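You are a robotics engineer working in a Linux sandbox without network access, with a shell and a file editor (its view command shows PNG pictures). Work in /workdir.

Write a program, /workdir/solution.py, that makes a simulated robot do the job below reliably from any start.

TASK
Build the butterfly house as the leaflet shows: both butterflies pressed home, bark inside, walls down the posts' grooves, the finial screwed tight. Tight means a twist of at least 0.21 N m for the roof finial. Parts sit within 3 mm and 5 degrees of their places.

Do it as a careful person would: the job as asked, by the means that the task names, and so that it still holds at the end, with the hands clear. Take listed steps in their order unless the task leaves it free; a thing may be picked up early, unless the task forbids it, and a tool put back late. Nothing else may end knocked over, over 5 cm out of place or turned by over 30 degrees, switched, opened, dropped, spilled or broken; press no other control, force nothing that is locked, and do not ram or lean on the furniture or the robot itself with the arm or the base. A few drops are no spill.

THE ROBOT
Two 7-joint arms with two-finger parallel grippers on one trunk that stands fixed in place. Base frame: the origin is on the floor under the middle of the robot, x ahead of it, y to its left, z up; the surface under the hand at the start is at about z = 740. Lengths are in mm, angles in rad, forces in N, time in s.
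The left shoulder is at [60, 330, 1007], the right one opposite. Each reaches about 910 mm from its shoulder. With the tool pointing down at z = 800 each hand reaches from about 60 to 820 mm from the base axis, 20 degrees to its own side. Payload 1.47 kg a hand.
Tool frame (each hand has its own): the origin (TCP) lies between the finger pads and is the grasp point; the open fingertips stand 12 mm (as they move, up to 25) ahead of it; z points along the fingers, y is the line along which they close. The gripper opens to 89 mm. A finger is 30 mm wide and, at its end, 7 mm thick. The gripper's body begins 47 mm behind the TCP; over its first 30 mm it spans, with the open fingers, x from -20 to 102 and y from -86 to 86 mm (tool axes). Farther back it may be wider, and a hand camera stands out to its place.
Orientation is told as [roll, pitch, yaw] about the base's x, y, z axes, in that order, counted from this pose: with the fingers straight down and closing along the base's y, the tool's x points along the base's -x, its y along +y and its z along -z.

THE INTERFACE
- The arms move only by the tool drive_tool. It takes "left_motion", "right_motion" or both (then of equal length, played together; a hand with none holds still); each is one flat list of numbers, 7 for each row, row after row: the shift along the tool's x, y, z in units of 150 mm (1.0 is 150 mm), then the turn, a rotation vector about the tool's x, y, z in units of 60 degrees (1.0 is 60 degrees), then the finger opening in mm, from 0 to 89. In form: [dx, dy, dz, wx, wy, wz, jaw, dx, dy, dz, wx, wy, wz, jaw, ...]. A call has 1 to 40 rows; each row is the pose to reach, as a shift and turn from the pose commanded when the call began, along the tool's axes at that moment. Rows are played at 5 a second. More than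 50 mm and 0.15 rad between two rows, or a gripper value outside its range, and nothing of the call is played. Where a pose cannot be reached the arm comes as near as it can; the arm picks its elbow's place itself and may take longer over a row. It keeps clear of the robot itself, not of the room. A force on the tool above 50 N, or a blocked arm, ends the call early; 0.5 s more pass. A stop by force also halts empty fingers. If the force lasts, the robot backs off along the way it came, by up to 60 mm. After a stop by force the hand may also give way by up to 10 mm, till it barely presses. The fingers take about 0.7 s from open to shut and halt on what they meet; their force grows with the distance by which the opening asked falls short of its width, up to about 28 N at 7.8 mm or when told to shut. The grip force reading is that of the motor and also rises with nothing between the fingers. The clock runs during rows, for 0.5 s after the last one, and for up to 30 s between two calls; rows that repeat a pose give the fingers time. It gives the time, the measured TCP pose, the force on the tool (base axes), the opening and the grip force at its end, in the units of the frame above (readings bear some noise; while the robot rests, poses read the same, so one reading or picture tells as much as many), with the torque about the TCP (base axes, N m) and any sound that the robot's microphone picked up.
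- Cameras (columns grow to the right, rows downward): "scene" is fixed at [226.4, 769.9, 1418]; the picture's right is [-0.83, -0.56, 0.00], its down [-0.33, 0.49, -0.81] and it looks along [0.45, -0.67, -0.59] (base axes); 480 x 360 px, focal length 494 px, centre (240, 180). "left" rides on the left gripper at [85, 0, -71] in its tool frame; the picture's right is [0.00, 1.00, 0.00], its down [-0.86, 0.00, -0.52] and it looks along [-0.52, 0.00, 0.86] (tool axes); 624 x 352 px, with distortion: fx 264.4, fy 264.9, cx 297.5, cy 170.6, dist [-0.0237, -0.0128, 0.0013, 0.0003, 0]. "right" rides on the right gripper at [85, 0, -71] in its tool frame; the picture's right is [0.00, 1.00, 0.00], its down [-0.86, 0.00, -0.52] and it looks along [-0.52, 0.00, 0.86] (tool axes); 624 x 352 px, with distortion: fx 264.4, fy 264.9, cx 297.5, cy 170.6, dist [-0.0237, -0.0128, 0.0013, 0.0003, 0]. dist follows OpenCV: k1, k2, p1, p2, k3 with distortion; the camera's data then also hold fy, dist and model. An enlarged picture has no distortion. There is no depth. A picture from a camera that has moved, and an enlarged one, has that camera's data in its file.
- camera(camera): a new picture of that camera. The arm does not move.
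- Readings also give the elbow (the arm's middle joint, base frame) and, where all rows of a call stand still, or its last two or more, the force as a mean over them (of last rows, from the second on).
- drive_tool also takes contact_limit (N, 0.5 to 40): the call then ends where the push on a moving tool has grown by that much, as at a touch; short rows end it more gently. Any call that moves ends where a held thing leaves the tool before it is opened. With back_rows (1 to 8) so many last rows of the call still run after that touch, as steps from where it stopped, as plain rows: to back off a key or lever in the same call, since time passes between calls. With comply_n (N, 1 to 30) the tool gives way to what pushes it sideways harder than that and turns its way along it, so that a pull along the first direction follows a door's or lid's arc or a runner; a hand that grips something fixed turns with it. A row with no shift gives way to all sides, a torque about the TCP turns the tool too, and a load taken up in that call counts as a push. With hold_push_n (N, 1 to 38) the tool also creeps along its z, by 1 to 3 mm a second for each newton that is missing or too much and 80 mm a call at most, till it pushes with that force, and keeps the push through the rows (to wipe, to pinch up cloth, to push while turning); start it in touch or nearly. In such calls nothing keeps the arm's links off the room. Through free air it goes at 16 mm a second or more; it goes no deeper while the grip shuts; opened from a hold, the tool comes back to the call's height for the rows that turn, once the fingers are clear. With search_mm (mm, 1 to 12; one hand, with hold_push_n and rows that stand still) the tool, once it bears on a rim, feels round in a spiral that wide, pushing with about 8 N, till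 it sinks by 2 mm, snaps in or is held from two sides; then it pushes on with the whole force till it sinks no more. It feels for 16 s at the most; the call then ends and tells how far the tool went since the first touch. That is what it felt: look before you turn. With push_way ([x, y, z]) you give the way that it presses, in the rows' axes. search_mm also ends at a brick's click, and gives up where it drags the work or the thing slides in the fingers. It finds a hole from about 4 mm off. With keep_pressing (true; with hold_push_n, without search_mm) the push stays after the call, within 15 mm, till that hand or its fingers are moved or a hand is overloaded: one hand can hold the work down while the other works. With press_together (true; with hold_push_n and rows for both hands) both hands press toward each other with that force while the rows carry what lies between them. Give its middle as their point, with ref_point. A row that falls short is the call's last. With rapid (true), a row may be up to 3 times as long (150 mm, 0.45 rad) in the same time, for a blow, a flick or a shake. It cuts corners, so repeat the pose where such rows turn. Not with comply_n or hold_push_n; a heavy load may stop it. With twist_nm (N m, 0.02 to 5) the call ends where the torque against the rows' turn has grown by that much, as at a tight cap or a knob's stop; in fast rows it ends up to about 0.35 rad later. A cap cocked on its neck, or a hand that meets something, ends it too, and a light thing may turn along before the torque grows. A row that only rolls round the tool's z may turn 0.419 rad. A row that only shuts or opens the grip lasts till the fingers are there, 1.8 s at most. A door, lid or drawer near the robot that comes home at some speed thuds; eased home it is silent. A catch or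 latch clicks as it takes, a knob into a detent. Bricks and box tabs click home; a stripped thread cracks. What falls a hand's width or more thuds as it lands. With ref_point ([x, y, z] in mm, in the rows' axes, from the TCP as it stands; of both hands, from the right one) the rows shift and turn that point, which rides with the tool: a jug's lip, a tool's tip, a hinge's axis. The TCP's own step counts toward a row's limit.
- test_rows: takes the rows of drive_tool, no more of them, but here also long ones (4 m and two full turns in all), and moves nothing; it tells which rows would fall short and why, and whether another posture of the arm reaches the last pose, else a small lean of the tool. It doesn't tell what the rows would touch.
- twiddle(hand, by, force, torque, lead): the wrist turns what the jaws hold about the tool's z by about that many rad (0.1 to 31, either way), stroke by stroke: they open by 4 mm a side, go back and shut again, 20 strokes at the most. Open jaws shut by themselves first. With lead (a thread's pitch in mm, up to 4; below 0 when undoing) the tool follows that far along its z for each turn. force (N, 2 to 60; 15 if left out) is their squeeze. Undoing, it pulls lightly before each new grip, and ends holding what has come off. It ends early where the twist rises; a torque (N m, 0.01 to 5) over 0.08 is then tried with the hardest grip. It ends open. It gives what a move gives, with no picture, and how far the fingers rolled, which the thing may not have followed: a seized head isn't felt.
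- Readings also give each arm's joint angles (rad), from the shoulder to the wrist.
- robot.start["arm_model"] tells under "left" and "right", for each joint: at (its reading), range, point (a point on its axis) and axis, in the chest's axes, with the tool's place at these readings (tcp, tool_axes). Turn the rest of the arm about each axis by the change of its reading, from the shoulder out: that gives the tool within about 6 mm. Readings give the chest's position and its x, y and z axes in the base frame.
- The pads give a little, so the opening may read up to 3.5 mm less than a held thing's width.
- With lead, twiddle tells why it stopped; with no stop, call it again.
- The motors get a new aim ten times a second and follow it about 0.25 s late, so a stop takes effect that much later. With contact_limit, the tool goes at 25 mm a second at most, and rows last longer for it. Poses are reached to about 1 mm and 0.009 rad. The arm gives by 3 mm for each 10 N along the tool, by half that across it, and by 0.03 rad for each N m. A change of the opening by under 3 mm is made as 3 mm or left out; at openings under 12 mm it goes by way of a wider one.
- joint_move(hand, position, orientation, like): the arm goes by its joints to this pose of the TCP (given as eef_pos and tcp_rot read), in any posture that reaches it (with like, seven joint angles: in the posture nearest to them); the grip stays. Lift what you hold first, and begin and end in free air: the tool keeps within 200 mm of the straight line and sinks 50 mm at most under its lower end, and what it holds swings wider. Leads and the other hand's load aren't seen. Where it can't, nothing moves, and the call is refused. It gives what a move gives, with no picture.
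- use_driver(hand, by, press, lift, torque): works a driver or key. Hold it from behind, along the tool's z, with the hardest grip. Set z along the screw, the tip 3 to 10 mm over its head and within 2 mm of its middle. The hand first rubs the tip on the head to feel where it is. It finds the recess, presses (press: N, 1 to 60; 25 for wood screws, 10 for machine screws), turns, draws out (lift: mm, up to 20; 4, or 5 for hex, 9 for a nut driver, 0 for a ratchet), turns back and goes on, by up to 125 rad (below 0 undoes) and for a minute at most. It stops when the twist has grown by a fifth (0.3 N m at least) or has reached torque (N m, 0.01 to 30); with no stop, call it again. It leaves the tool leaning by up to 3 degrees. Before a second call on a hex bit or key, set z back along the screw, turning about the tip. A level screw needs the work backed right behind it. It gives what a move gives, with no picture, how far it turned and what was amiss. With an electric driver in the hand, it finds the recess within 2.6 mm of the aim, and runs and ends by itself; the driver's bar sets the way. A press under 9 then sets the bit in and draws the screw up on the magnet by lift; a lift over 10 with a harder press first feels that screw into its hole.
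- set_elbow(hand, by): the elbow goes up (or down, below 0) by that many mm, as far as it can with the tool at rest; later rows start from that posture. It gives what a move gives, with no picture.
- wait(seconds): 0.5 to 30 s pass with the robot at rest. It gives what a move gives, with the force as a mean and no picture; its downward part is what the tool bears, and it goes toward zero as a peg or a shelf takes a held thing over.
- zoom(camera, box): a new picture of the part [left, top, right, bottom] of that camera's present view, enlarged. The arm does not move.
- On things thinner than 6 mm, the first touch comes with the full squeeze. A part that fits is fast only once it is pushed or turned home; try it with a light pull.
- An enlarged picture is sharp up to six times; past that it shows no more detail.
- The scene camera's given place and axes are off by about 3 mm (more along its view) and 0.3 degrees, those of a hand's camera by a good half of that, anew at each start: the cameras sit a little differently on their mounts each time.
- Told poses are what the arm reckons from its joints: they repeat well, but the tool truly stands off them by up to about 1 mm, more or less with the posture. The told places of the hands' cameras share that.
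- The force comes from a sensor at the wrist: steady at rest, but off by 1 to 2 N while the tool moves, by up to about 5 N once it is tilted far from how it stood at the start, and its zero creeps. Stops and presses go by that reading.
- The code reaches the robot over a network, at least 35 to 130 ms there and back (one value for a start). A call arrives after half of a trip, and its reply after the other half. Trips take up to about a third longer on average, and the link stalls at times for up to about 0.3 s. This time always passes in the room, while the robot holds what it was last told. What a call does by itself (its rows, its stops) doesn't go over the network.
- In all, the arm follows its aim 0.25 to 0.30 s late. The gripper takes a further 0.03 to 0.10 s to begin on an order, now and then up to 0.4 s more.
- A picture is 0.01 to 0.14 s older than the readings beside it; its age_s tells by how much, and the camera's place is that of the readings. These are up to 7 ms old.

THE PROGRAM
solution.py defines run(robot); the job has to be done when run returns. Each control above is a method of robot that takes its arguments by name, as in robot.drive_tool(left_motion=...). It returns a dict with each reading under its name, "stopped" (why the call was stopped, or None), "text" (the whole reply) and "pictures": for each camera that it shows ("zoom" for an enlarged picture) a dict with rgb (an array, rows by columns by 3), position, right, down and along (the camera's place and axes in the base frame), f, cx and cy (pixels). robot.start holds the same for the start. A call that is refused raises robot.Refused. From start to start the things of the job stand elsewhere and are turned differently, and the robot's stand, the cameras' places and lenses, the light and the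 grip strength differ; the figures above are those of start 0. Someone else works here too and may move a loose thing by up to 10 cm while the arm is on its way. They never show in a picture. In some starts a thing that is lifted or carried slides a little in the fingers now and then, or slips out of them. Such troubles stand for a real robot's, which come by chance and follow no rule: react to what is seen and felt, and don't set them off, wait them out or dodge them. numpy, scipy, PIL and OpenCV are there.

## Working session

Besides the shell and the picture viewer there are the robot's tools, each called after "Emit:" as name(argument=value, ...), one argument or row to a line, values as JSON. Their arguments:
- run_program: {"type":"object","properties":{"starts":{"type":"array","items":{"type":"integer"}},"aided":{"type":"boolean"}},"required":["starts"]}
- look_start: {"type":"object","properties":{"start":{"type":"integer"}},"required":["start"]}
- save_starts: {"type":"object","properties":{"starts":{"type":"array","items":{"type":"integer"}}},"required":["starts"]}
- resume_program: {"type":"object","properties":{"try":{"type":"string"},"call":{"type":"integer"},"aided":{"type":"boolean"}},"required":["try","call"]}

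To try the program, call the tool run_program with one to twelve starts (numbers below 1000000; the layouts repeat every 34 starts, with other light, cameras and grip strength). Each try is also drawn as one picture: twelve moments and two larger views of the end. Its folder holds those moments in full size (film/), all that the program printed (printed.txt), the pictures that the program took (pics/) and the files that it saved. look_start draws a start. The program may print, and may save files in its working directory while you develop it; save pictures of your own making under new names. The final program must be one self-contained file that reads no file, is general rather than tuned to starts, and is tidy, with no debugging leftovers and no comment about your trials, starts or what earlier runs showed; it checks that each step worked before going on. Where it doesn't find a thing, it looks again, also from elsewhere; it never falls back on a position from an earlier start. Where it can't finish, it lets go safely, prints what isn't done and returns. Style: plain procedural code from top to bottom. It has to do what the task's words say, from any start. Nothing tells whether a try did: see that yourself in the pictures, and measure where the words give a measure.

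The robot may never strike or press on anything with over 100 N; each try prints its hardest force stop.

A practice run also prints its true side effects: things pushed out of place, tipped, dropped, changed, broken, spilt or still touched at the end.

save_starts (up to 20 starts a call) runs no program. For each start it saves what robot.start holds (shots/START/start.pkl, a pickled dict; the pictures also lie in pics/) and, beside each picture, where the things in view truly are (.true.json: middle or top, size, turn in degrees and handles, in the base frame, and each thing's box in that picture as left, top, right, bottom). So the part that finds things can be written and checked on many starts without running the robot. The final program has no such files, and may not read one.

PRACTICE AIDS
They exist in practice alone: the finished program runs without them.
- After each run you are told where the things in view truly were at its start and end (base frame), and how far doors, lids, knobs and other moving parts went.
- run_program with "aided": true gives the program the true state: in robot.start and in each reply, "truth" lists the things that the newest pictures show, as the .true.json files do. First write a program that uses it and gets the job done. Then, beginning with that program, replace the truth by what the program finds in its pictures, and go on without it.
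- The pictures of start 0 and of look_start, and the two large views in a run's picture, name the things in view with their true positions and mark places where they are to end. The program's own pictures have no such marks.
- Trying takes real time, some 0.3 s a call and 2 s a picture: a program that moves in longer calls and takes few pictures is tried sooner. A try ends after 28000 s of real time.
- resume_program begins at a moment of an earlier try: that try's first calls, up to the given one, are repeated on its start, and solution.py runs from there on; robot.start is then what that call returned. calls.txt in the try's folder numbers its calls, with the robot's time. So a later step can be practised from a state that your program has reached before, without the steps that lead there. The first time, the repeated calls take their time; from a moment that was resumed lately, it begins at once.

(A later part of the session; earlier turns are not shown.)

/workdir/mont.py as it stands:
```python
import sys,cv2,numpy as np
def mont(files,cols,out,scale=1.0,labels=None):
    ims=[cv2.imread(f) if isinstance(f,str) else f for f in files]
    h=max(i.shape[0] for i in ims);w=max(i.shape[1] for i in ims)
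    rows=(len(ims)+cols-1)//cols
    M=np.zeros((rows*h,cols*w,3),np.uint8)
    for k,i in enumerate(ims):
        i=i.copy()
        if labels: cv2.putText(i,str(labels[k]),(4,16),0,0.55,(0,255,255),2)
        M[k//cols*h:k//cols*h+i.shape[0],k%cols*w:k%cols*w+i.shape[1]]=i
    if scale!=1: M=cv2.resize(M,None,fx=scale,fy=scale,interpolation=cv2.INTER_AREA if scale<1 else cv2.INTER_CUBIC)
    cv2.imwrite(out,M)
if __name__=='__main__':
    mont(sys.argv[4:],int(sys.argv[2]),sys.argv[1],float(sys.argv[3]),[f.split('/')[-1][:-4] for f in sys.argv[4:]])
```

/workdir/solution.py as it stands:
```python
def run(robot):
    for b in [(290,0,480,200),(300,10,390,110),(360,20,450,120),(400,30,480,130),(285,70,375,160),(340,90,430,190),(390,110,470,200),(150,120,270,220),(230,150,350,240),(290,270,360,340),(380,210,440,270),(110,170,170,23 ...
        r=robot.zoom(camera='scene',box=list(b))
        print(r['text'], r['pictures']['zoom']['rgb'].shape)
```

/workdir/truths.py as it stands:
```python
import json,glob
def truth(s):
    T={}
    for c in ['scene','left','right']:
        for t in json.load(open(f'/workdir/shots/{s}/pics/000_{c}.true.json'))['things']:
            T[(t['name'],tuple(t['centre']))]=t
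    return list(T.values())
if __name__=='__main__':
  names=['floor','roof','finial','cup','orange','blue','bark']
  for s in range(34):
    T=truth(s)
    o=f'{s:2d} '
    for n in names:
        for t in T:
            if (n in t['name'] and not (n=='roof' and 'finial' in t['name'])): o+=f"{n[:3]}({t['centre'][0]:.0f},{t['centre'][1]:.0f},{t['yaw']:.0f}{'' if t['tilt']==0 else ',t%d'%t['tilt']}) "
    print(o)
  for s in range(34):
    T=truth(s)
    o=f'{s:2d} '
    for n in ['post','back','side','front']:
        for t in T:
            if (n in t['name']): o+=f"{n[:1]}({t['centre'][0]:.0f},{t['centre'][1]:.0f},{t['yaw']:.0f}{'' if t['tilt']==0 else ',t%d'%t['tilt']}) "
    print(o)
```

View /workdir/tmp/a.png

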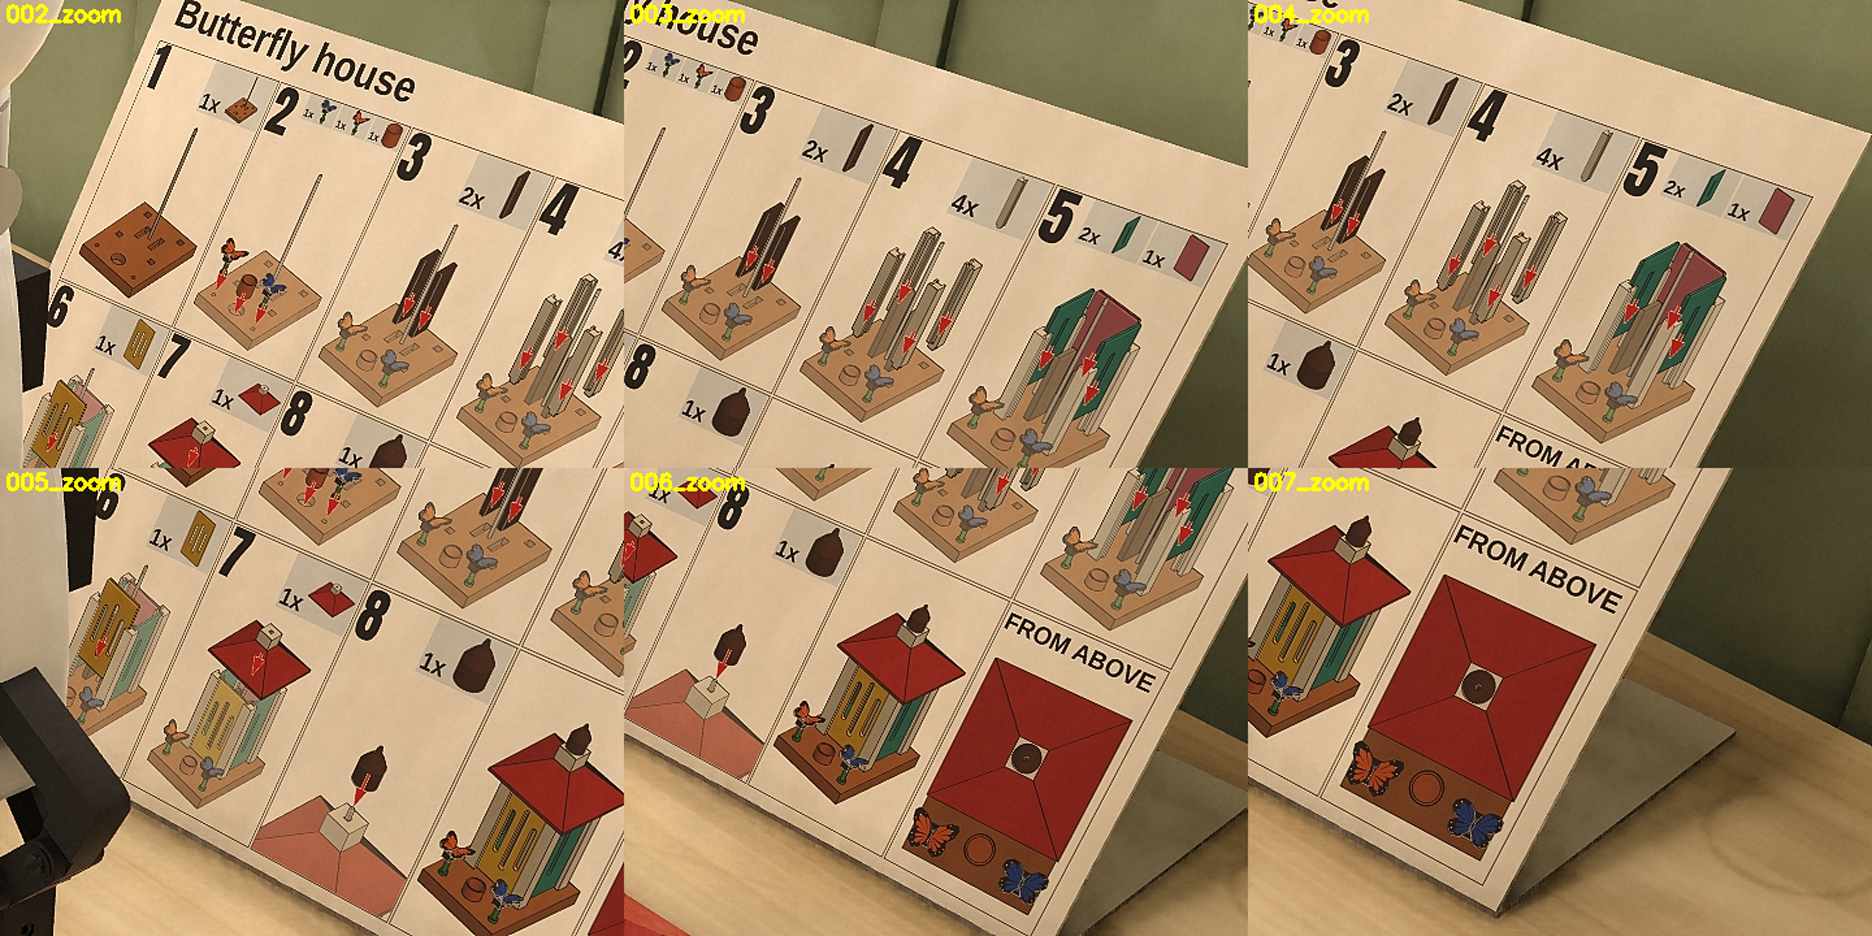

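View /workdir/tmp/b.png

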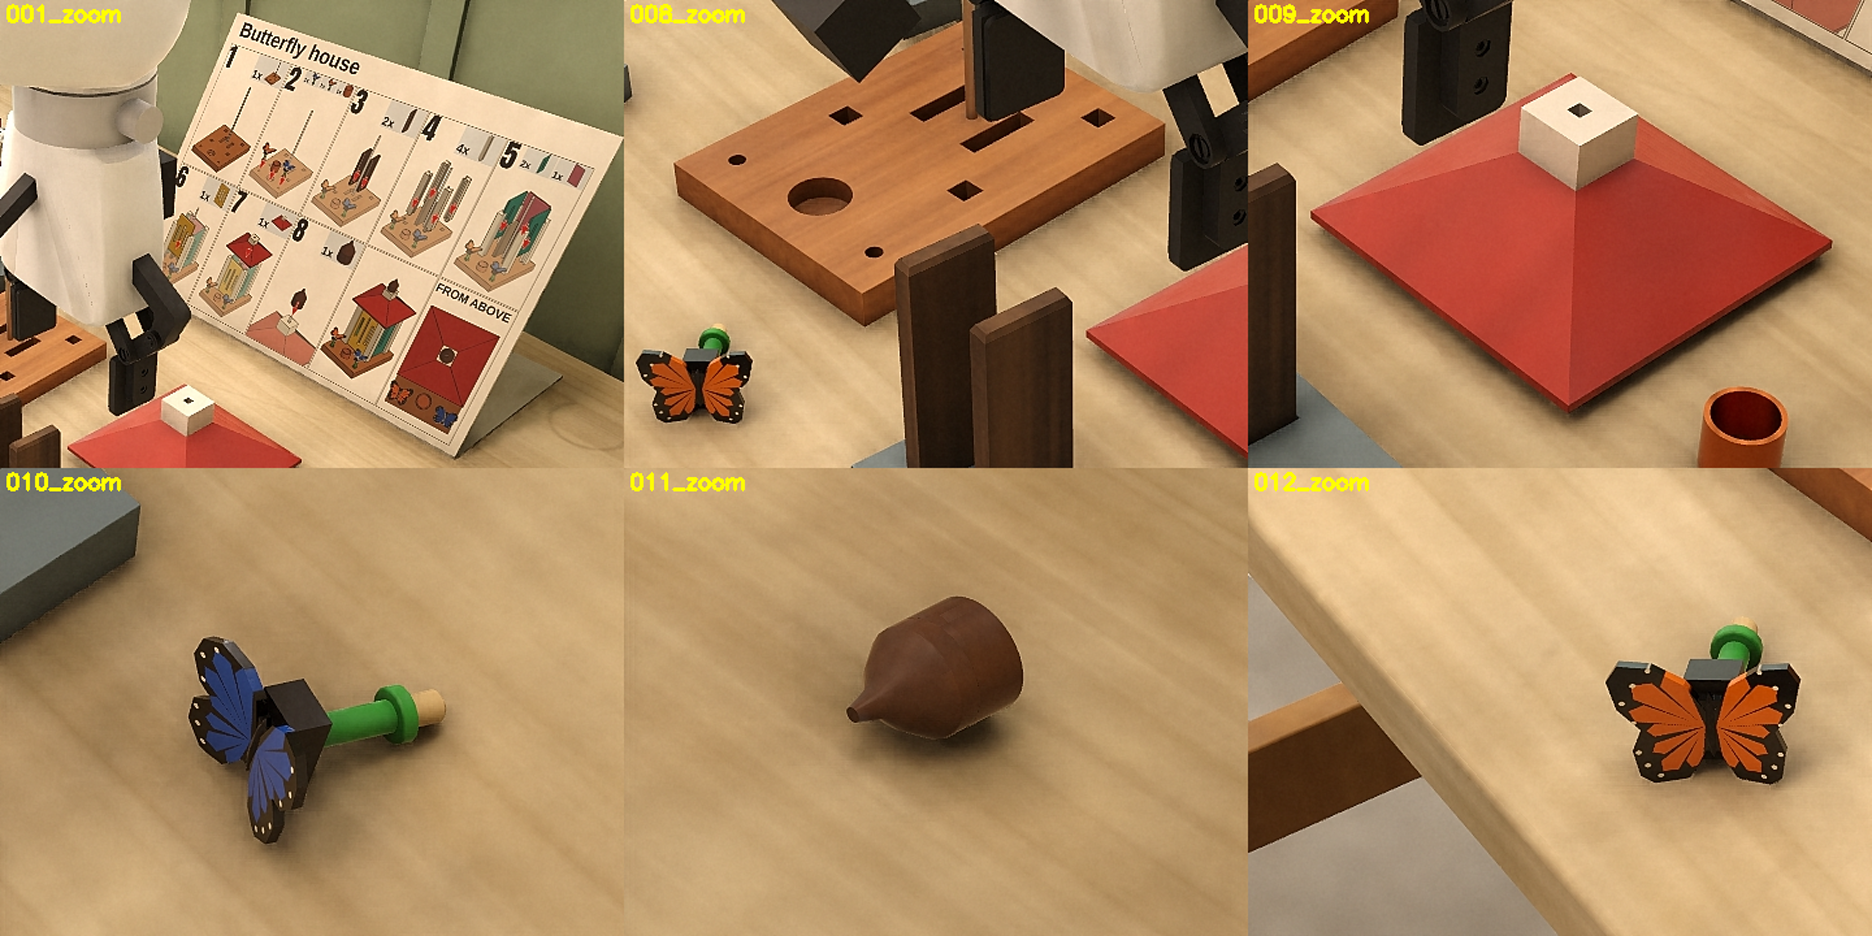

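View /workdir/runs/004_start9/film.png

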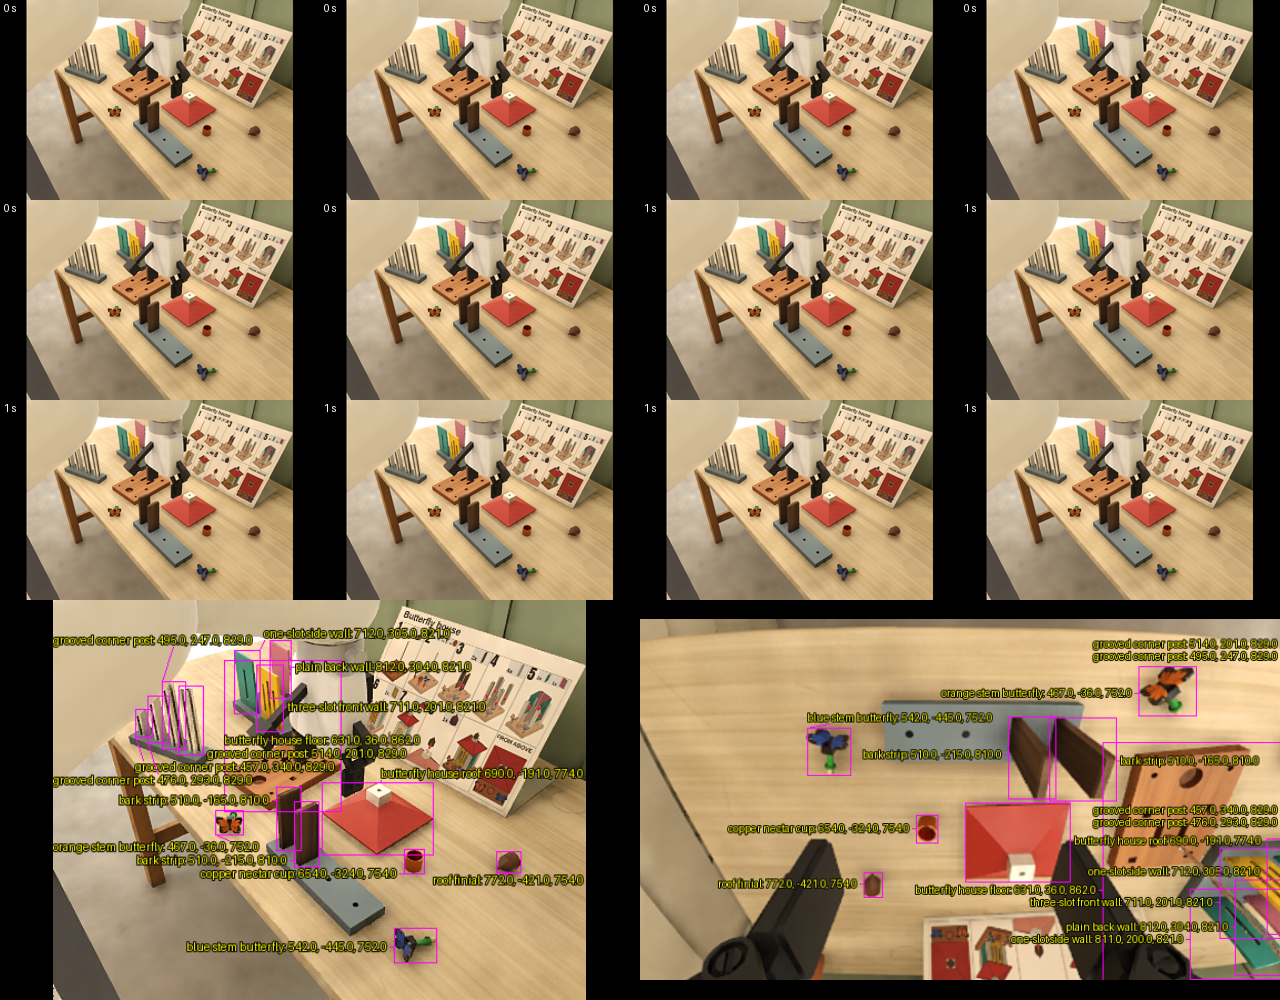

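```bash
cd /workdir; cat > base.py <<'E'
import numpy as np, time, os, pickle
from scipy.spatial.transform import Rotation as Rot
R0=np.diag([-1.,1,-1])
def rpy2R(r): return Rot.from_euler('xyz',r).as_matrix()@R0
def R2rpy(R): return Rot.from_matrix(R@R0).as_euler('xyz')
def rz(a): return Rot.from_rotvec([0,0,a]).as_matrix()
def ry(a): return Rot.from_rotvec([0,a,0]).as_matrix()
def rx(a): return Rot.from_rotvec([a,0,0]).as_matrix()
D=np.pi/180
class H:
    def __init__(s,robot):
        s.r=robot; s.last=robot.start
        s.jaw={h:min(89,robot.start[h+'_finger_gap']) for h in('left','right')}
    def pose(s,h): return np.array(s.last[h+'_eef_pos']),rpy2R(s.last[h+'_tcp_rot'])
    def move(s,h,p=None,R=None,jaw=None,step=40,astep=.14,hold=1,**kw):
        p0,Ra=s.pose(h)
        p=p0 if p is None else np.array(p,float); R=Ra if R is None else R
        if jaw is not None: s.jaw[h]=jaw
        d=Ra.T@(p-p0); w=Rot.from_matrix(Ra.T@R).as_rotvec()
        n=int(max(1,np.ceil(np.linalg.norm(d)/step),np.ceil(np.linalg.norm(w)/astep)))
        rows=[]
        for k in list(range(1,n+1))+[n]*hold: rows+=list(d*k/n/150)+list(w*k/n/(60*D))+[s.jaw[h]]
        t=time.time()
        s.last=s.r.drive_tool(**{h+'_motion':[float(x) for x in rows]},**kw)
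        q,Q=s.pose(h)
        print('move',h,np.round(p,1),'err',np.round(q-p,1),np.round(Rot.from_matrix(R.T@Q).as_rotvec(),3),s.last['stopped'],'F',s.last[h+'_ft_force'],'gap',s.last[h+'_finger_gap'],'t',s.last['t'],'real %.1f'%(time.time()-t),list(s.last['pictures']))
        return s.last
    def zoom_at(s,cam,P,z,pic):
        d=np.array(P,float)-pic['position']
        u=pic['cx']+pic['f']*(d@pic['right'])/(d@pic['along']); v=pic['cy']+pic['f']*(d@pic['down'])/(d@pic['along'])
        hh,w=pic['rgb'].shape[:2]
        a,b=w/z/2,hh/z/2
        u=np.clip(u,a,w-a);v=np.clip(v,b,hh-b)
        t=time.time()
        r=s.r.zoom(camera=cam,box=[float(u-a),float(v-b),float(u+a),float(v+b)])
        print('zoom',r['text'][-120:],'real %.1f'%(time.time()-t))
        return r['pictures']['zoom']
    def look(s,h,P,dist,yaw,elev):
        # camera aims at P from dist, heading yaw, pitched down by elev
        R=rz(yaw)@ry(-(58.8*D-elev)*-1*-1*-1)@R0 if False else rz(yaw)@ry(elev-58.8*D)@R0
        al=R@np.array([-.518,0,.855]); c=np.array(P)-dist*al
        return s.move(h,c-R@np.array([85,0,-71.]),R)
E
cat > probe.py <<'E'
def run(robot):
    print(os.getcwd(), os.listdir('.'), os.path.exists('/workdir/base.py'))
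    print(robot.start['truth'])
    print([m for m in dir(robot) if not m.startswith('_')])
    h=H(robot)
    r=h.move('left',[400,450,1100])
    print(r['text']); print({k:v for k,v in r.items() if k not in('pictures','text')})
    F=[631,36,760]
    r=h.look('right',F,400,0,75*D)
    pic=robot.camera(camera='right')
    print({k:v for k,v in pic.items() if k not in('pictures',)})
    pic=pic['pictures']['right']
    z=h.zoom_at('right',F,2,pic)
    print({k:v for k,v in z.items() if k!='rgb'},z['rgb'].shape)
    z=h.zoom_at('right',F,6,pic)
    print({k:v for k,v in z.items() if k!='rgb'},z['rgb'].shape)
    z=robot.zoom(camera='right',box=[200,50,400,350])['pictures']['zoom']
    print({k:v for k,v in z.items() if k!='rgb'},z['rgb'].shape)
    z=robot.zoom(camera='right',box=[0,0,624,352])['pictures']['zoom']
    print({k:v for k,v in z.items() if k!='rgb'},z['rgb'].shape)
    r=h.move('right',jaw=0,hold=4)
    print(robot.test_rows(right_motion=[0,0,-3,0,0,0,10]))
    print(robot.test_rows(right_motion=[0,0,0,0,0,2.5,10]))
    print(robot.test_rows(right_motion=[-5,0,0,0,0,0,10]))
    r=robot.wait(seconds=0.5)
    print({k:v for k,v in r.items() if k not in('text')})
E
cat base.py probe.py > solution.py
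```

```text
(no output)
```

Emit:
run_program(
  starts=[9],
  aided=true,
)

```text
start 9: the program ran to its end; ended at 9 s after 12 calls; force stops 0; side effects: none; picture: runs/005_start9/film.png
truly, at the start (base frame, mm): butterfly house floor middle [631.0, 36.0, 862.0], turned -83.0 degrees; grooved corner post middle [457.0, 340.0, 829.0], turned 113.0 degrees; grooved corner post middle [476.0, 293.0, 829.0], turned 113.0 degrees; grooved corner post middle [495.0, 247.0, 829.0], turned -157.0 degrees; grooved corner post middle [514.0, 201.0, 829.0], turned -157.0 degrees; plain back wall middle [812.0, 304.0, 821.0], turned -90.0 degrees; one-slot side wall middle [712.0, 305.0, 821.0], turned -90.0 degrees; one-slot side wall middle [811.0, 200.0, 821.0], turned -90.0 degrees; three-slot front wall middle [711.0, 201.0, 821.0], turned -90.0 degrees; bark strip middle [510.0, -165.0, 810.0], turned -90.0 degrees; bark strip middle [510.0, -215.0, 810.0], turned -90.0 degrees; butterfly house roof middle [690.0, -191.0, 774.0], turned 93.0 degrees; copper nectar cup middle [654.0, -324.0, 754.0], turned 40.0 degrees; roof finial middle [772.0, -421.0, 754.0], turned 95.0 degrees; orange stem butterfly middle [467.0, -36.0, 752.0], turned -39.0 degrees; blue stem butterfly middle [542.0, -445.0, 752.0], turned -106.0 degrees
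truly, at the end (base frame, mm): butterfly house floor middle [631.0, 36.0, 862.0], turned -83.0 degrees; grooved corner post middle [457.0, 340.0, 829.0], turned 113.0 degrees; grooved corner post middle [476.0, 293.0, 829.0], turned 113.0 degrees; grooved corner post middle [495.0, 247.0, 829.0], turned -157.0 degrees; grooved corner post middle [514.0, 201.0, 829.0], turned -157.0 degrees; plain back wall middle [812.0, 304.0, 821.0], turned -90.0 degrees; one-slot side wall middle [712.0, 305.0, 821.0], turned -90.0 degrees; one-slot side wall middle [811.0, 200.0, 821.0], turned -90.0 degrees; three-slot front wall middle [711.0, 201.0, 821.0], turned -90.0 degrees; bark strip middle [510.0, -165.0, 810.0], turned -90.0 degrees; bark strip middle [510.0, -215.0, 810.0], turned -90.0 degrees; butterfly house roof middle [690.0, -191.0, 774.0], turned 93.0 degrees; copper nectar cup middle [654.0, -324.0, 754.0], turned 40.0 degrees; roof finial middle [772.0, -421.0, 754.0], turned 95.0 degrees; orange stem butterfly middle [467.0, -36.0, 752.0], turned -39.0 degrees; blue stem butterfly middle [542.0, -445.0, 752.0], turned -106.0 degrees
sition': [-0.2, 0.2, 1007.0], 'chest axes': [[1.0, 0.0, 0.0], [0.0, 1.0, 0.0], [0.0, 0.0, 1.0]], 'truth': [{'name': 'butterfly house floor', 'centre': [631.0, 36.0, 862.0], 'size': [144.0, 198.0, 244.0], 'yaw': -83.0, 'tilt': 0, 'foot_top_z': [740.0, 984.0]}, {'name': 'grooved corner post', 'centre': [457.0, 340.0, 829.0], 'size': [20.0, 20.0, 161.0], 'yaw': 113.0, 'tilt': 0, 'foot_top_z': [749.0, 910.0]}, {'name': 'grooved corner post', 'centre': [476.0, 293.0, 829.0], 'size': [20.0, 20.0, 161.0], 'yaw': 113.0, 'tilt': 0, 'foot_top_z': [749.0, 910.0]}, {'name': 'grooved corner post', 'centre': [495.0, 247.0, 829.0], 'size': [20.0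, 20.0, 161.0], 'yaw': -157.0, 'tilt': 0, 'foot_top_z': [749.0, 910.0]}, {'name': 'grooved corner post', 'centre': [514.0, 201.0, 829.0], 'size': [20.0, 20.0, 161.0], 'yaw': -157.0, 'tilt': 0, 'foot_top_z': [749.0, 910.0]}, {'name': 'plain back wall', 'centre': [812.0, 304.0, 821.0], 'size': [80.0, 6.0, 149.0], 'yaw': -90.0, 'tilt': 2, 'foot_top_z': [746.0, 895.0]}, {'name': 'one-slot side wall', 'centre': [712.0, 305.0, 821.0], 'size': [80.0, 6.0, 149.0], 'yaw': -90.0, 'tilt': 2, 'foot_top_z': [746.0, 895.0]}, {'name': 'one-slot side wall', 'centre': [811.0, 200.0, 821.0], 'size': [80.0, 6.0, 149.0], 'yaw': -90.0, 'tilt': 2, 'foot_top_z': [746.0, 895.0]}, {'name': 'three-slot front wall', 'centre': [711.0, 201.0, 821.0], 'size': [80.0, 6.0, 149.0], 'yaw': -90.0, 'tilt': 2, 'foot_top_z': [746.0, 895.0]}, {'name': 'bark strip', 'centre': [510.0, -165.0, 810.0], 'size': [10.0, 40.0, 125.0], 'yaw': -90.0, 'tilt': 0, 'foot_top_z': [748.0, 873.0]}, {'name': 'bark strip', 'centre': [510.0, -215.0, 810.0], 'size': [10.0, 40.0, 125.0], 'yaw': -90.0, 'tilt': 0, 'foot_top_z': [748.0, 873.0]}, {'name': 'butterfly house roof', 'centre': [690.0, -191.0, 774.0], 'size': [148.0, 148.0, 69.0], 'yaw': 93.0, 'tilt': 0, 'foot_top_z': [740.0, 809.0]}, {'name': 'copper nectar cup', 'centre': [654.0, -324.0, 754.0], 'size': [30.0, 30.0, 28.0], 'yaw': 40.0, 'tilt': 0, 'foot_top_z': [740.0, 768.0]}, {'name': 'roof finial', 'centre': [772.0, -421.0, 754.0], 'size': [29.0, 29.0, 40.0], 'yaw': 95.0, 'tilt': 92, 'foot_top_z': [737.0, 771.0]}, {'name': 'orange stem butterfly', 'centre': [467.0, -36.0, 752.0], 'size': [48.0, 34.0, 59.0], 'yaw': -39.0, 'tilt': 80, 'foot_top_z': [730.0, 774.0]}, {'name': 'blue stem butterfly', 'centre': [542.0, -445.0, 752.0], 'size': [48.0, 34.0, 59.0], 'yaw': -106.0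, 'tilt': 80, 'foot_top_z': [730.0, 774.0]}], 'pictures': {}}
```

```bash
cd /workdir; ls runs; cat runs/*_start9/printed.txt | tail -70 | cut -c1-1500
```

```text
002_start1
004_start9
005_start9
1.80 times; it has an f, cx and cy of its own (360, 480, 3)
3.60 times; it has an f, cx and cy of its own (360, 480, 3)
3.60 times; it has an f, cx and cy of its own (360, 480, 3)
3.60 times; it has an f, cx and cy of its own (360, 480, 3)
4.00 times; it has an f, cx and cy of its own (360, 480, 3)
3.60 times; it has an f, cx and cy of its own (360, 480, 3)
4.00 times; it has an f, cx and cy of its own (360, 480, 3)
3.60 times; it has an f, cx and cy of its own (360, 480, 3)
4.00 times; it has an f, cx and cy of its own (360, 480, 3)
5.14 times; it has an f, cx and cy of its own (360, 480, 3)
6.00 times; it has an f, cx and cy of its own (360, 480, 3)
6.00 times; it has an f, cx and cy of its own (360, 480, 3)
/workdir/runs/005_start9 ['.link', 'solution.py', 'printed.txt', 'pics'] True
[{'name': 'butterfly house floor', 'centre': [631.0, 36.0, 862.0], 'size': [144.0, 198.0, 244.0], 'yaw': -83.0, 'tilt': 0, 'foot_top_z': [740.0, 984.0]}, {'name': 'grooved corner post', 'centre': [457.0, 340.0, 829.0], 'size': [20.0, 20.0, 161.0], 'yaw': 113.0, 'tilt': 0, 'foot_top_z': [749.0, 910.0]}, {'name': 'grooved corner post', 'centre': [476.0, 293.0, 829.0], 'size': [20.0, 20.0, 161.0], 'yaw': 113.0, 'tilt': 0, 'foot_top_z': [749.0, 910.0]}, {'name': 'grooved corner post', 'centre': [495.0, 247.0, 829.0], 'size': [20.0, 20.0, 161.0], 'yaw': -157.0, 'tilt': 0, 'foot_top_z': [749.0, 910.0]}, {'name': 'grooved corner post', 'centre': [514.0, 201.0, 829.0], 'size': [20.0, 20.0, 161.0], 'yaw': -157.0, 'tilt': 0, 'foot_top_z': [749.0, 910.0]}, {'name': 'plain back wall', 'centre': [812.0, 304.0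, 821.0], 'size': [80.0, 6.0, 149.0], 'yaw': -90.0, 'tilt': 2, 'foot_top_z': [746.0, 895.0]}, {'name': 'one-slot side wall', 'centre': [712.0, 305.0, 821.0], 'size': [80.0, 6.0, 149.0], 'yaw': -90.0, 'tilt': 2, 'foot_top_z': [746.0, 895.0]}, {'name': 'one-slot side wall', 'centre': [811.0, 200.0, 821.0], 'size': [80.0, 6.0, 149.0], 'yaw': -90.0, 'tilt': 2, 'foot_top_z': [746.0, 895.0]}, {'name': 'three-slot front wall', 'centre': [711.0, 201.0, 821.0], 'size': [80.0, 6.0, 149.0], 'yaw': -90.0, 'tilt': 2, 'foot_top_z': [746.0, 895.0]}, {'name': 'bark strip', 'centre': [510.0, -165.0, 810.0], 'size': [10.0, 40.0, 125.0], 'yaw': -90.0, 'tilt': 0, 'foot_top_z': [748.0, 873.0]}, {'name': '
['Refused', 'start']
move left [ 400.  450. 1100.] err [ 0.   0.6 -0.4] [0.002 0.    0.   ] None F [-0.3, 0.5, -0.1] gap 88.9 t 2.4 real 2.2 []
t: 2.4
left_eef_pos: [400.0, 450.6, 1099.6]
left_tcp_rot: [-0.002, -0.002, -0.003]
left_ft_force: [-0.3, 0.5, -0.1]
left_moment: [-0.08, -0.06, -0.01]
left_finger_gap: 88.9
left_finger_force: 0.0
left_joint angles: [0.757, -0.628, -0.766, 2.025, -0.419, 1.595, -3.061]
left_elbow: [-17.9, 454.0, 1266.0]
right_eef_pos: [487.6, -296.8, 1001.9]
right_tcp_rot: [0.0, 0.0, 0.0]
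right_ft_force: [-0.1, 0.2, 0.0]
right_moment: [-0.03, -0.02, 0.0]
right_finger_gap: 88.9
right_finger_force: 0.0
right_joint angles: [1.326, -0.393, -1.098, 2.096, -0.367, 1.253, -2.761]
right_elbow: [84.3, -428.9, 1287.3]
left joints allow a turn about the tool's z of: [0.873, -6.283]
chest position: [-0.2, 0.2, 1007.0]
chest axes: [[1.0, 0.0001, 0.0], [-0.0001, 1.0, 0.0], [0.0, 0.0, 1.0]]
{'stopped': None, 't': 2.4, 'left_eef_pos': [400.0, 450.6, 1099.6], 'left_tcp_rot': [-0.002, -0.002, -0.003], 'left_ft_force': [-0.3, 0.5, -0.1], 'left_moment': [-0.08, -0.06, -0.01], 'left_finger_gap': 88.9, 'left_finger_force': 0.0, 'left_joint angles': [0.757, -0.628, -0.766, 2.025, -0.419, 1.595, -3.061], 'left_elbow': [-17.9, 454.0, 1266.0], 'right_eef_pos': [487.6, -296.8, 1001.9], 'right_tcp_rot': [0.0, 0.0, 0.0], 'right_ft_force': [-0.1, 0.2, 0.0], 'right_moment': [-0.03, -0.02, 0.0], 'right_finger_gap': 88.9, 'right_finger_force': 0.0, 'right_joint angles': [1.326, -0.393, -1.098, 2.096, -0.367, 1.253, -2.761], 'right_elbow': [84.3, -428.9, 1287.3], "left joints allow a turn about the tool's z of": [0.873, -6.283], 'chest position': [-0.2, 0.2, 1007.0], 'chest axes': [[1.0, 0.0001, 0.0], [-0.0001, 1.0, 0.0], [0.0, 0.0, 1.0]], 'truth': [{'name': 'butterfly house floor', 'centre': [631.0, 36.0, 862.0], 'size': [144.0, 198.0, 244.0], 'yaw': -83.0, 'tilt': 0, 'foot_top_z': [740.0, 984.0]}, {'name': 'grooved corner post', 'centre': [457.0, 340.0, 829.0], 'size': [20.0, 20.0, 161.0], 'yaw': 113.0, 'tilt': 0, 'foot_top_z': [749.0, 910.0]}, {'name': 'grooved corner post', 'centre': [476.0, 293.0, 829.0], 'size': [20.0, 20.0, 161.0], 'yaw': 113.0, 'tilt': 0, 'foot_top_z': [749.0, 910.0]}, {'name': 'grooved corner post', 'centre': [495.0, 247.0, 829.0], 'size': [20.0, 20.0, 161.0], 'yaw':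 -157.0, 'tilt': 0, 'foot_top_z': [749.0, 910.0]}, {'name': 'grooved corner post', 'centre
move right [ 589.3   36.  1054.3] err [-15.6 -52.7  -9. ] [-0.001 -0.044 -0.002] None F [0.2, 0.2, -0.4] gap 88.9 t 4.9 real 2.5 []
{'stopped': None, 'text': 'taken', 'taken': '', 'truth': [{'name': 'butterfly house floor', 'centre': [631.0, 36.0, 862.0], 'size': [144.0, 198.0, 244.0], 'yaw': -83.0, 'tilt': 0, 'foot_top_z': [740.0, 984.0]}, {'name': 'grooved corner post', 'centre': [457.0, 340.0, 829.0], 'size': [20.0, 20.0, 161.0], 'yaw': 113.0, 'tilt': 0, 'foot_top_z': [749.0, 910.0]}, {'name': 'grooved corner post', 'centre': [476.0, 293.0, 829.0], 'size': [20.0, 20.0, 161.0], 'yaw': 113.0, 'tilt': 0, 'foot_top_z': [749.0, 910.0]}, {'name': 'grooved corner post', 'centre': [495.0, 247.0, 829.0], 'size': [20.0, 20.0, 161.0], 'yaw': -157.0, 'tilt': 0, 'foot_top_z': [749.0, 910.0]}, {'name': 'grooved corner post', 'centre': [514.0, 201.0, 829.0], 'size': [20.0, 20.0, 161.0], 'yaw': -157.0, 'tilt': 0, 'foot_top_z': [749.0, 910.0]}, {'name': 'plain back wall', 'centre': [812.0, 304.0, 821.0], 'size': [80.0, 6.0, 149.0], 'yaw': -90.0, 'tilt': 2, 'foot_top_z': [746.0, 895.0]}, {'name': 'one-slot side wall', 'centre': [712.0, 305.0, 821.0], 'size': [80.0, 6.0, 149.0], 'yaw': -90.0, 'tilt': 2, 'foot_top_z': [746.0, 895.0]}, {'name': 'one-slot side wall', 'centre': [811.0, 200.0, 821.0], 'size': [80.0, 6.0, 149.0], 'yaw': -90.0, 'tilt': 2, 'foot_top_z': [746.0, 895.0]}, {'name': 'three-slot front wall', 'centre': [711.0, 201.0, 821.0], 'size': [80.0, 6.0, 149.0], 'yaw': -90.0, 'tilt': 2, 'foot_top_z': [746.0, 895.0]}, {'name': 'bark strip', 'centre': [510.0, -165.0, 810.0], 'size': [10.0, 40.0, 125.0], 'yaw': -9
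zoom 1.95 times; it has an f, cx and cy of its own real 0.6
{'position': array([ 507.5,  -15.8, 1134.2]), 'right': array([-7.0e-04,  1.0e+00,  1.4e-03]), 'down': array([9.538e-01, 2.000e-04, 3.003e-01]), 'along': array([ 0.3003,  0.0014, -0.9538]), 'f': 516.5, 'cx': 241.5, 'cy': 168.1, 'age_s': 0.034} (350, 624, 3)
zoom 5.97 times; it has an f, cx and cy of its own real 0.9
{'position': array([ 507.5,  -15.9, 1134.4]), 'right': array([-6.0e-04,  1.0e+00,  1.6e-03]), 'down': array([9.537e-01, 1.000e-04, 3.007e-01]), 'along': array([ 0.3007,  0.0017, -0.9537]), 'f': 1579.3, 'cx': 104.6, 'cy': 153.4, 'age_s': 0.034} (350, 624, 3)
{'position': array([ 507.4,  -15.8, 1134.4]), 'right': array([-5.0e-04,  1.0e+00,  1.6e-03]), 'down': array([0.9537, 0.    , 0.3007]), 'along': array([ 0.3007,  0.0016, -0.9537]), 'f': 304.7, 'cx': 309.0, 'cy': 140.3, 'age_s': 0.024} (350, 624, 3)
{'position': array([ 507.5,  -15.8, 1134.4]), 'right': array([-5.0e-04,  1.0e+00,  1.6e-03]), 'down': array([0.9537, 0.    , 0.3007]), 'along': array([ 0.3007,  0.0016, -0.9537]), 'f': 218.2, 'cx': 287.1, 'cy': 169.9, 'age_s': 0.047} (350, 624, 3)
move right [ 573.7  -16.7 1045.3] err [-0.2  0.1  1.2] [-0.002 -0.002 -0.   ] None F [0.2, 0.3, 0.0] gap 0.0 t 7.5 real 2.2 []
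{'stopped': None, 'text': 'right hand would fall short: row 1 (row 1: the arm is stretched; short by 449.0 mm and 0.0 rad; no clear posture reaches the last pose from here)', 'right hand would fall short': 'row 1 (row 1: the arm is stretched; short by 449.0 mm and 0.0 rad; no clear posture reaches the last pose from here)', 'truth': [{'name': 'butterfly house floor', 'centre': [631.0, 36.0, 862.0], 'size': [144.0, 198.0, 244.0], 'yaw': -83.0, 'tilt': 0, 'foot_top_z': [740.0, 984.0]}, {'name': 'grooved corner post', 'centre': [457.0, 340.0, 829.0], 'size': [20.0, 20.0, 161.0], 'yaw': 113.0, 'tilt': 0, 'foot_top_z': [749.0, 910.0]}, {'name': 'grooved corner post', 'centre': [476.0, 293.0, 829.0], 'size': [20.0, 20.0, 161.0], 'yaw': 113.0, 'tilt': 0, 'foot_top_z': [749.0, 910.0]}, {'name': 'grooved corner post', 'centre': [495.0, 247.0, 829.0], 'size': [20.0, 20.0, 161.0], 'yaw': -157.0, 'tilt': 0, 'foot_top_z': [749.0, 910.0]}, {'name': 'grooved corner post', 'centre': [514.0, 201.0, 829.0], 'size': [20.0, 20.0, 161.0], 'yaw': -157.0, 'tilt': 0, 'foot_top_z': [749.0, 910.0]}, {'name': 'plain back wall', 'centre': [812.0, 304.0, 821.0], 'size': [80.0, 6.0, 149.0], 'yaw': -90.0, 'tilt': 2, 'foot_top_z': [746.0, 895.0]}, {'name': 'one-slot side wall', 'centre': [712.0, 305.0, 821.0], 'size': [80.0, 6.0, 149.0], 'yaw': -90.0, 'tilt': 2, 'foot_top_z': [746.0, 895.0]}, {'name': 'one-slot side wall', 'centre': [811.0, 200.0, 821.0], 'size': [80.0, 6.0, 149.0], 'yaw': -90.0, 'tilt': 2,
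{'stopped': None, 'text': 'every row is in reach', 'every row is in reach': '', 'truth': [{'name': 'butterfly house floor', 'centre': [631.0, 36.0, 862.0], 'size': [144.0, 198.0, 244.0], 'yaw': -83.0, 'tilt': 0, 'foot_top_z': [740.0, 984.0]}, {'name': 'grooved corner post', 'centre': [457.0, 340.0, 829.0], 'size': [20.0, 20.0, 161.0], 'yaw': 113.0, 'tilt': 0, 'foot_top_z': [749.0, 910.0]}, {'name': 'grooved corner post', 'centre': [476.0, 293.0, 829.0], 'size': [20.0, 20.0, 161.0], 'yaw': 113.0, 'tilt': 0, 'foot_top_z': [749.0, 910.0]}, {'name': 'grooved corner post', 'centre': [495.0, 247.0, 829.0], 'size': [20.0, 20.0, 161.0], 'yaw': -157.0, 'tilt': 0, 'foot_top_z': [749.0, 910.0]}, {'name': 'grooved corner post', 'centre': [514.0, 201.0, 829.0], 'size': [20.0, 20.0, 161.0], 'yaw': -157.0, 'tilt': 0, 'foot_top_z': [749.0, 910.0]}, {'name': 'plain back wall', 'centre': [812.0, 304.0, 821.0], 'size': [80.0, 6.0, 149.0], 'yaw': -90.0, 'tilt': 2, 'foot_top_z': [746.0, 895.0]}, {'name': 'one-slot side wall', 'centre': [712.0, 305.0, 821.0], 'size': [80.0, 6.0, 149.0], 'yaw': -90.0, 'tilt': 2, 'foot_top_z': [746.0, 895.0]}, {'name': 'one-slot side wall', 'centre': [811.0, 200.0, 821.0], 'size': [80.0, 6.0, 149.0], 'yaw': -90.0, 'tilt': 2, 'foot_top_z': [746.0, 895.0]}, {'name': 'three-slot front wall', 'centre': [711.0, 201.0, 821.0], 'size': [80.0, 6.0, 149.0], 'yaw': -90.0, 'tilt': 2, 'foot_top_z': [746.0, 895.0]}, {'name': 'bark strip', 'centre': [510.0, -165.0, 810.0], 'size'
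{'stopped': None, 'text': 'right hand would fall short: row 1 (row 1: the arm is stretched; short by 749.0 mm and 0.0 rad; no clear posture reaches the last pose from here)', 'right hand would fall short': 'row 1 (row 1: the arm is stretched; short by 749.0 mm and 0.0 rad; no clear posture reaches the last pose from here)', 'truth': [{'name': 'butterfly house floor', 'centre': [631.0, 36.0, 862.0], 'size': [144.0, 198.0, 244.0], 'yaw': -83.0, 'tilt': 0, 'foot_top_z': [740.0, 984.0]}, {'name': 'grooved corner post', 'centre': [457.0, 340.0, 829.0], 'size': [20.0, 20.0, 161.0], 'yaw': 113.0, 'tilt': 0, 'foot_top_z': [749.0, 910.0]}, {'name': 'grooved corner post', 'centre': [476.0, 293.0, 829.0], 'size': [20.0, 20.0, 161.0], 'yaw': 113.0, 'tilt': 0, 'foot_top_z': [749.0, 910.0]}, {'name': 'grooved corner post', 'centre': [495.0, 247.0, 829.0], 'size': [20.0, 20.0, 161.0], 'yaw': -157.0, 'tilt': 0, 'foot_top_z': [749.0, 910.0]}, {'name': 'grooved corner post', 'centre': [514.0, 201.0, 829.0], 'size': [20.0, 20.0, 161.0], 'yaw': -157.0, 'tilt': 0, 'foot_top_z': [749.0, 910.0]}, {'name': 'plain back wall', 'centre': [812.0, 304.0, 821.0], 'size': [80.0, 6.0, 149.0], 'yaw': -90.0, 'tilt': 2, 'foot_top_z': [746.0, 895.0]}, {'name': 'one-slot side wall', 'centre': [712.0, 305.0, 821.0], 'size': [80.0, 6.0, 149.0], 'yaw': -90.0, 'tilt': 2, 'foot_top_z': [746.0, 895.0]}, {'name': 'one-slot side wall', 'centre': [811.0, 200.0, 821.0], 'size': [80.0, 6.0, 149.0], 'yaw': -90.0, 'tilt': 2,
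{'stopped': None, 'left_eef_pos': [400.0, 450.6, 1099.6], 'left_tcp_rot': [0.0, -0.002, -0.003], 'left_ft_force': [-0.3, 0.6, -0.3], 'left_mean force': [-0.33, 0.59, -0.28], 'left_moment': [-0.1, -0.04, 0.0], 'left_finger_gap': 88.9, 'left_finger_force': 0.1, 'left_joint angles': [0.756, -0.628, -0.766, 2.025, -0.419, 1.595, -3.061], 'left_elbow': [-17.9, 454.0, 1266.0], 'right_eef_pos': [573.5, -16.6, 1046.5], 'right_tcp_rot': [0.004, 0.237, 0.002], 'right_ft_force': [0.1, 0.1, 0.0], 'right_mean force': [0.14, 0.2, 0.0], 'right_moment': [-0.03, 0.02, 0.01], 'right_finger_gap': 0.0, 'right_finger_force': 22.4, 'right_joint angles': [0.639, 0.972, -0.757, 0.38, 0.74, 2.094, -2.733], 'right_elbow': [293.0, -202.0, 1141.0], 'chest position': [-0.2, 0.2, 1007.0], 'chest axes': [[1.0, 0.0, 0.0], [0.0, 1.0, 0.0], [0.0, 0.0, 1.0]], 'truth': [{'name': 'butterfly house floor', 'centre': [631.0, 36.0, 862.0], 'size': [144.0, 198.0, 244.0], 'yaw': -83.0, 'tilt': 0, 'foot_top_z': [740.0, 984.0]}, {'name': 'grooved corner post', 'centre': [457.0, 340.0, 829.0], 'size': [20.0, 20.0, 161.0], 'yaw': 113.0, 'tilt': 0, 'foot_top_z': [749.0, 910.0]}, {'name': 'grooved corner post', 'centre': [476.0, 293.0, 829.0], 'size': [20.0, 20.0, 161.0], 'yaw': 113.0, 'tilt': 0, 'foot_top_z': [749.0, 910.0]}, {'name': 'grooved corner post', 'centre': [495.0, 247.0, 829.0], 'size': [20.0, 20.0, 161.0], 'yaw': -157.0, 'tilt': 0, 'foot_top_z': [749.0, 910.0]}, {'name': 'grooved corner post', 'centre': [514.0,
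```

```bash
cd /workdir; cat > kin0.py <<'E'
import numpy as np,pickle
from scipy.spatial.transform import Rotation as Rot
np.set_printoptions(precision=3,suppress=True,linewidth=160)
def fk(m,q):
    R=np.eye(3);t=np.zeros(3);P=[];A=[]
    for i in range(7):
        a=np.array(m['axis'][i]);a/=np.linalg.norm(a);p=np.array(m['point'][i])
        P.append(R@p+t);A.append(R@a)
        Ri=Rot.from_rotvec(a*(q[i]-m['at'][i])).as_matrix()
        t=R@(p-Ri@p)+t;R=R@Ri
    return np.array(P),np.array(A),R@np.array(m['tcp'])+t,R@np.array(m['tool_axes']).T
for s in (0,9):
  st=pickle.load(open(f'shots/{s}/start.pkl','rb'))
  for h in('left','right'):
    P,A,t,R=fk(st['arm_model'][h],np.zeros(7))
    print(h);print(np.c_[P,A]);print(t,R.ravel())
E
python3 kin0.py
cat > lay.py <<'E'
import cv2,numpy as np
from truths import truth
from mont import mont
ims=[]
S=0.33
def px(p): return (int((560-p[1])*S),int((950-p[0])*S))
def rect(im,c,sz,yaw,col):
    a=np.radians(yaw);u=np.array([np.cos(a),np.sin(a)]);v=np.array([-u[1],u[0]])
    P=[px(np.array(c[:2])+u*sz[0]/2*i+v*sz[1]/2*j) for i,j in((1,1),(1,-1),(-1,-1),(-1,1))]
    cv2.polylines(im,[np.array(P)],True,col,1)
    return u,v
for s in range(34):
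    im=np.full((200,380,3),255,np.uint8)
    for sh in(330,-330): cv2.circle(im,px((60,sh)),int(660*S),(200,200,200),1)
    T=truth(s)
    for t in T:
        col={'floor':(0,100,200),'roof':(0,0,255),'finial':(0,0,0),'cup':(0,140,255),'butterfly':(0,180,0),'strip':(0,50,100),'wall':(180,160,0),'post':(100,100,100)}[t['name'].split()[-1]]
        u,v=rect(im,t['centre'],t['size'],t['yaw'],col)
        if 'floor' in t['name']: cv2.circle(im,px(np.array(t['centre'][:2])+v*27),2,col,-1)
    g=(150,120,100)
    P=[t for t in T if 'post' in t['name']]; rect(im,np.mean([t['centre'] for t in P],0),(205,55),P[0]['yaw'],g)
    P=[t for t in T if 'wall' in t['name']]; rect(im,np.mean([t['centre'] for t in P],0),(208,135),P[0]['yaw'],g)
    P=[t for t in T if 'bark' in t['name']]; a,b=np.array(P[0]['centre']),np.array(P[1]['centre']); rect(im,a+(b-a)*1.7,(230,64),P[0]['yaw'],g)
    cv2.rectangle(im,(0,0),(379,199),(0,0,0),1);cv2.putText(im,str(s),(4,16),0,.5,(0,0,0),1)
    ims.append(im)
mont(ims,5,'tmp/a.png')
E
python3 lay.py
```

```text
left
[[ 60.    330.      0.      0.      0.     -1.   ]
 [ 60.    330.      0.     -0.      1.      0.   ]
 [ 59.958 329.964 292.978  -0.     -0.     -1.   ]
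 [112.499 329.944 293.018  -0.      1.     -0.   ]
 [ 34.992 330.008 635.566  -0.     -0.     -1.   ]
 [ 34.992 330.008 635.566  -0.      1.     -0.   ]
 [-40.94  329.971 732.556   0.     -0.     -1.   ]]
[-40.911 330.018 882.357] [-1.  0. -0. -0. -1.  0. -0.  0.  1.]
right
[[  60.    -330.       0.       0.       0.       1.   ]
 [  60.    -330.       0.      -0.       1.       0.   ]
 [  59.96  -329.967  292.981    0.       0.       1.   ]
 [ 112.506 -329.945  292.951   -0.       1.      -0.   ]
 [  34.926 -329.976  635.4      0.       0.       1.   ]
 [  34.926 -329.976  635.4     -0.       1.       0.   ]
 [ -41.063 -329.95   732.465    0.      -0.       1.   ]]
[ -41.034 -330.001  882.266] [-1.  0.  0. -0. -1. -0.  0. -0.  1.]
left
[[ 60.    330.      0.      0.      0.     -1.   ]
 [ 60.    330.      0.     -0.      1.      0.   ]
 [ 59.98  329.977 292.985   0.     -0.     -1.   ]
 [112.506 330.022 292.964   0.      1.     -0.   ]
 [ 34.928 329.998 635.477   0.     -0.     -1.   ]
 [ 34.928 329.998 635.477  -0.      1.     -0.   ]
 [-41.023 329.991 732.485   0.     -0.     -1.   ]]
[-40.969 330.027 882.285] [-1.  0. -0. -0. -1.  0. -0.  0.  1.]
right
[[  60.    -330.       0.       0.       0.       1.   ]
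 [  60.    -330.       0.       0.       1.       0.   ]
 [  60.038 -329.98   293.011   -0.      -0.       1.   ]
 [ 112.529 -330.007  293.008   -0.       1.      -0.   ]
 [  35.039 -330.071  635.471   -0.       0.       1.   ]
 [  35.039 -330.071  635.471   -0.       1.      -0.   ]
 [ -41.003 -330.093  732.457   -0.       0.       1.   ]]
[ -41.032 -330.091  882.257] [-1.  0. -0. -0. -1.  0. -0.  0.  1.]
```

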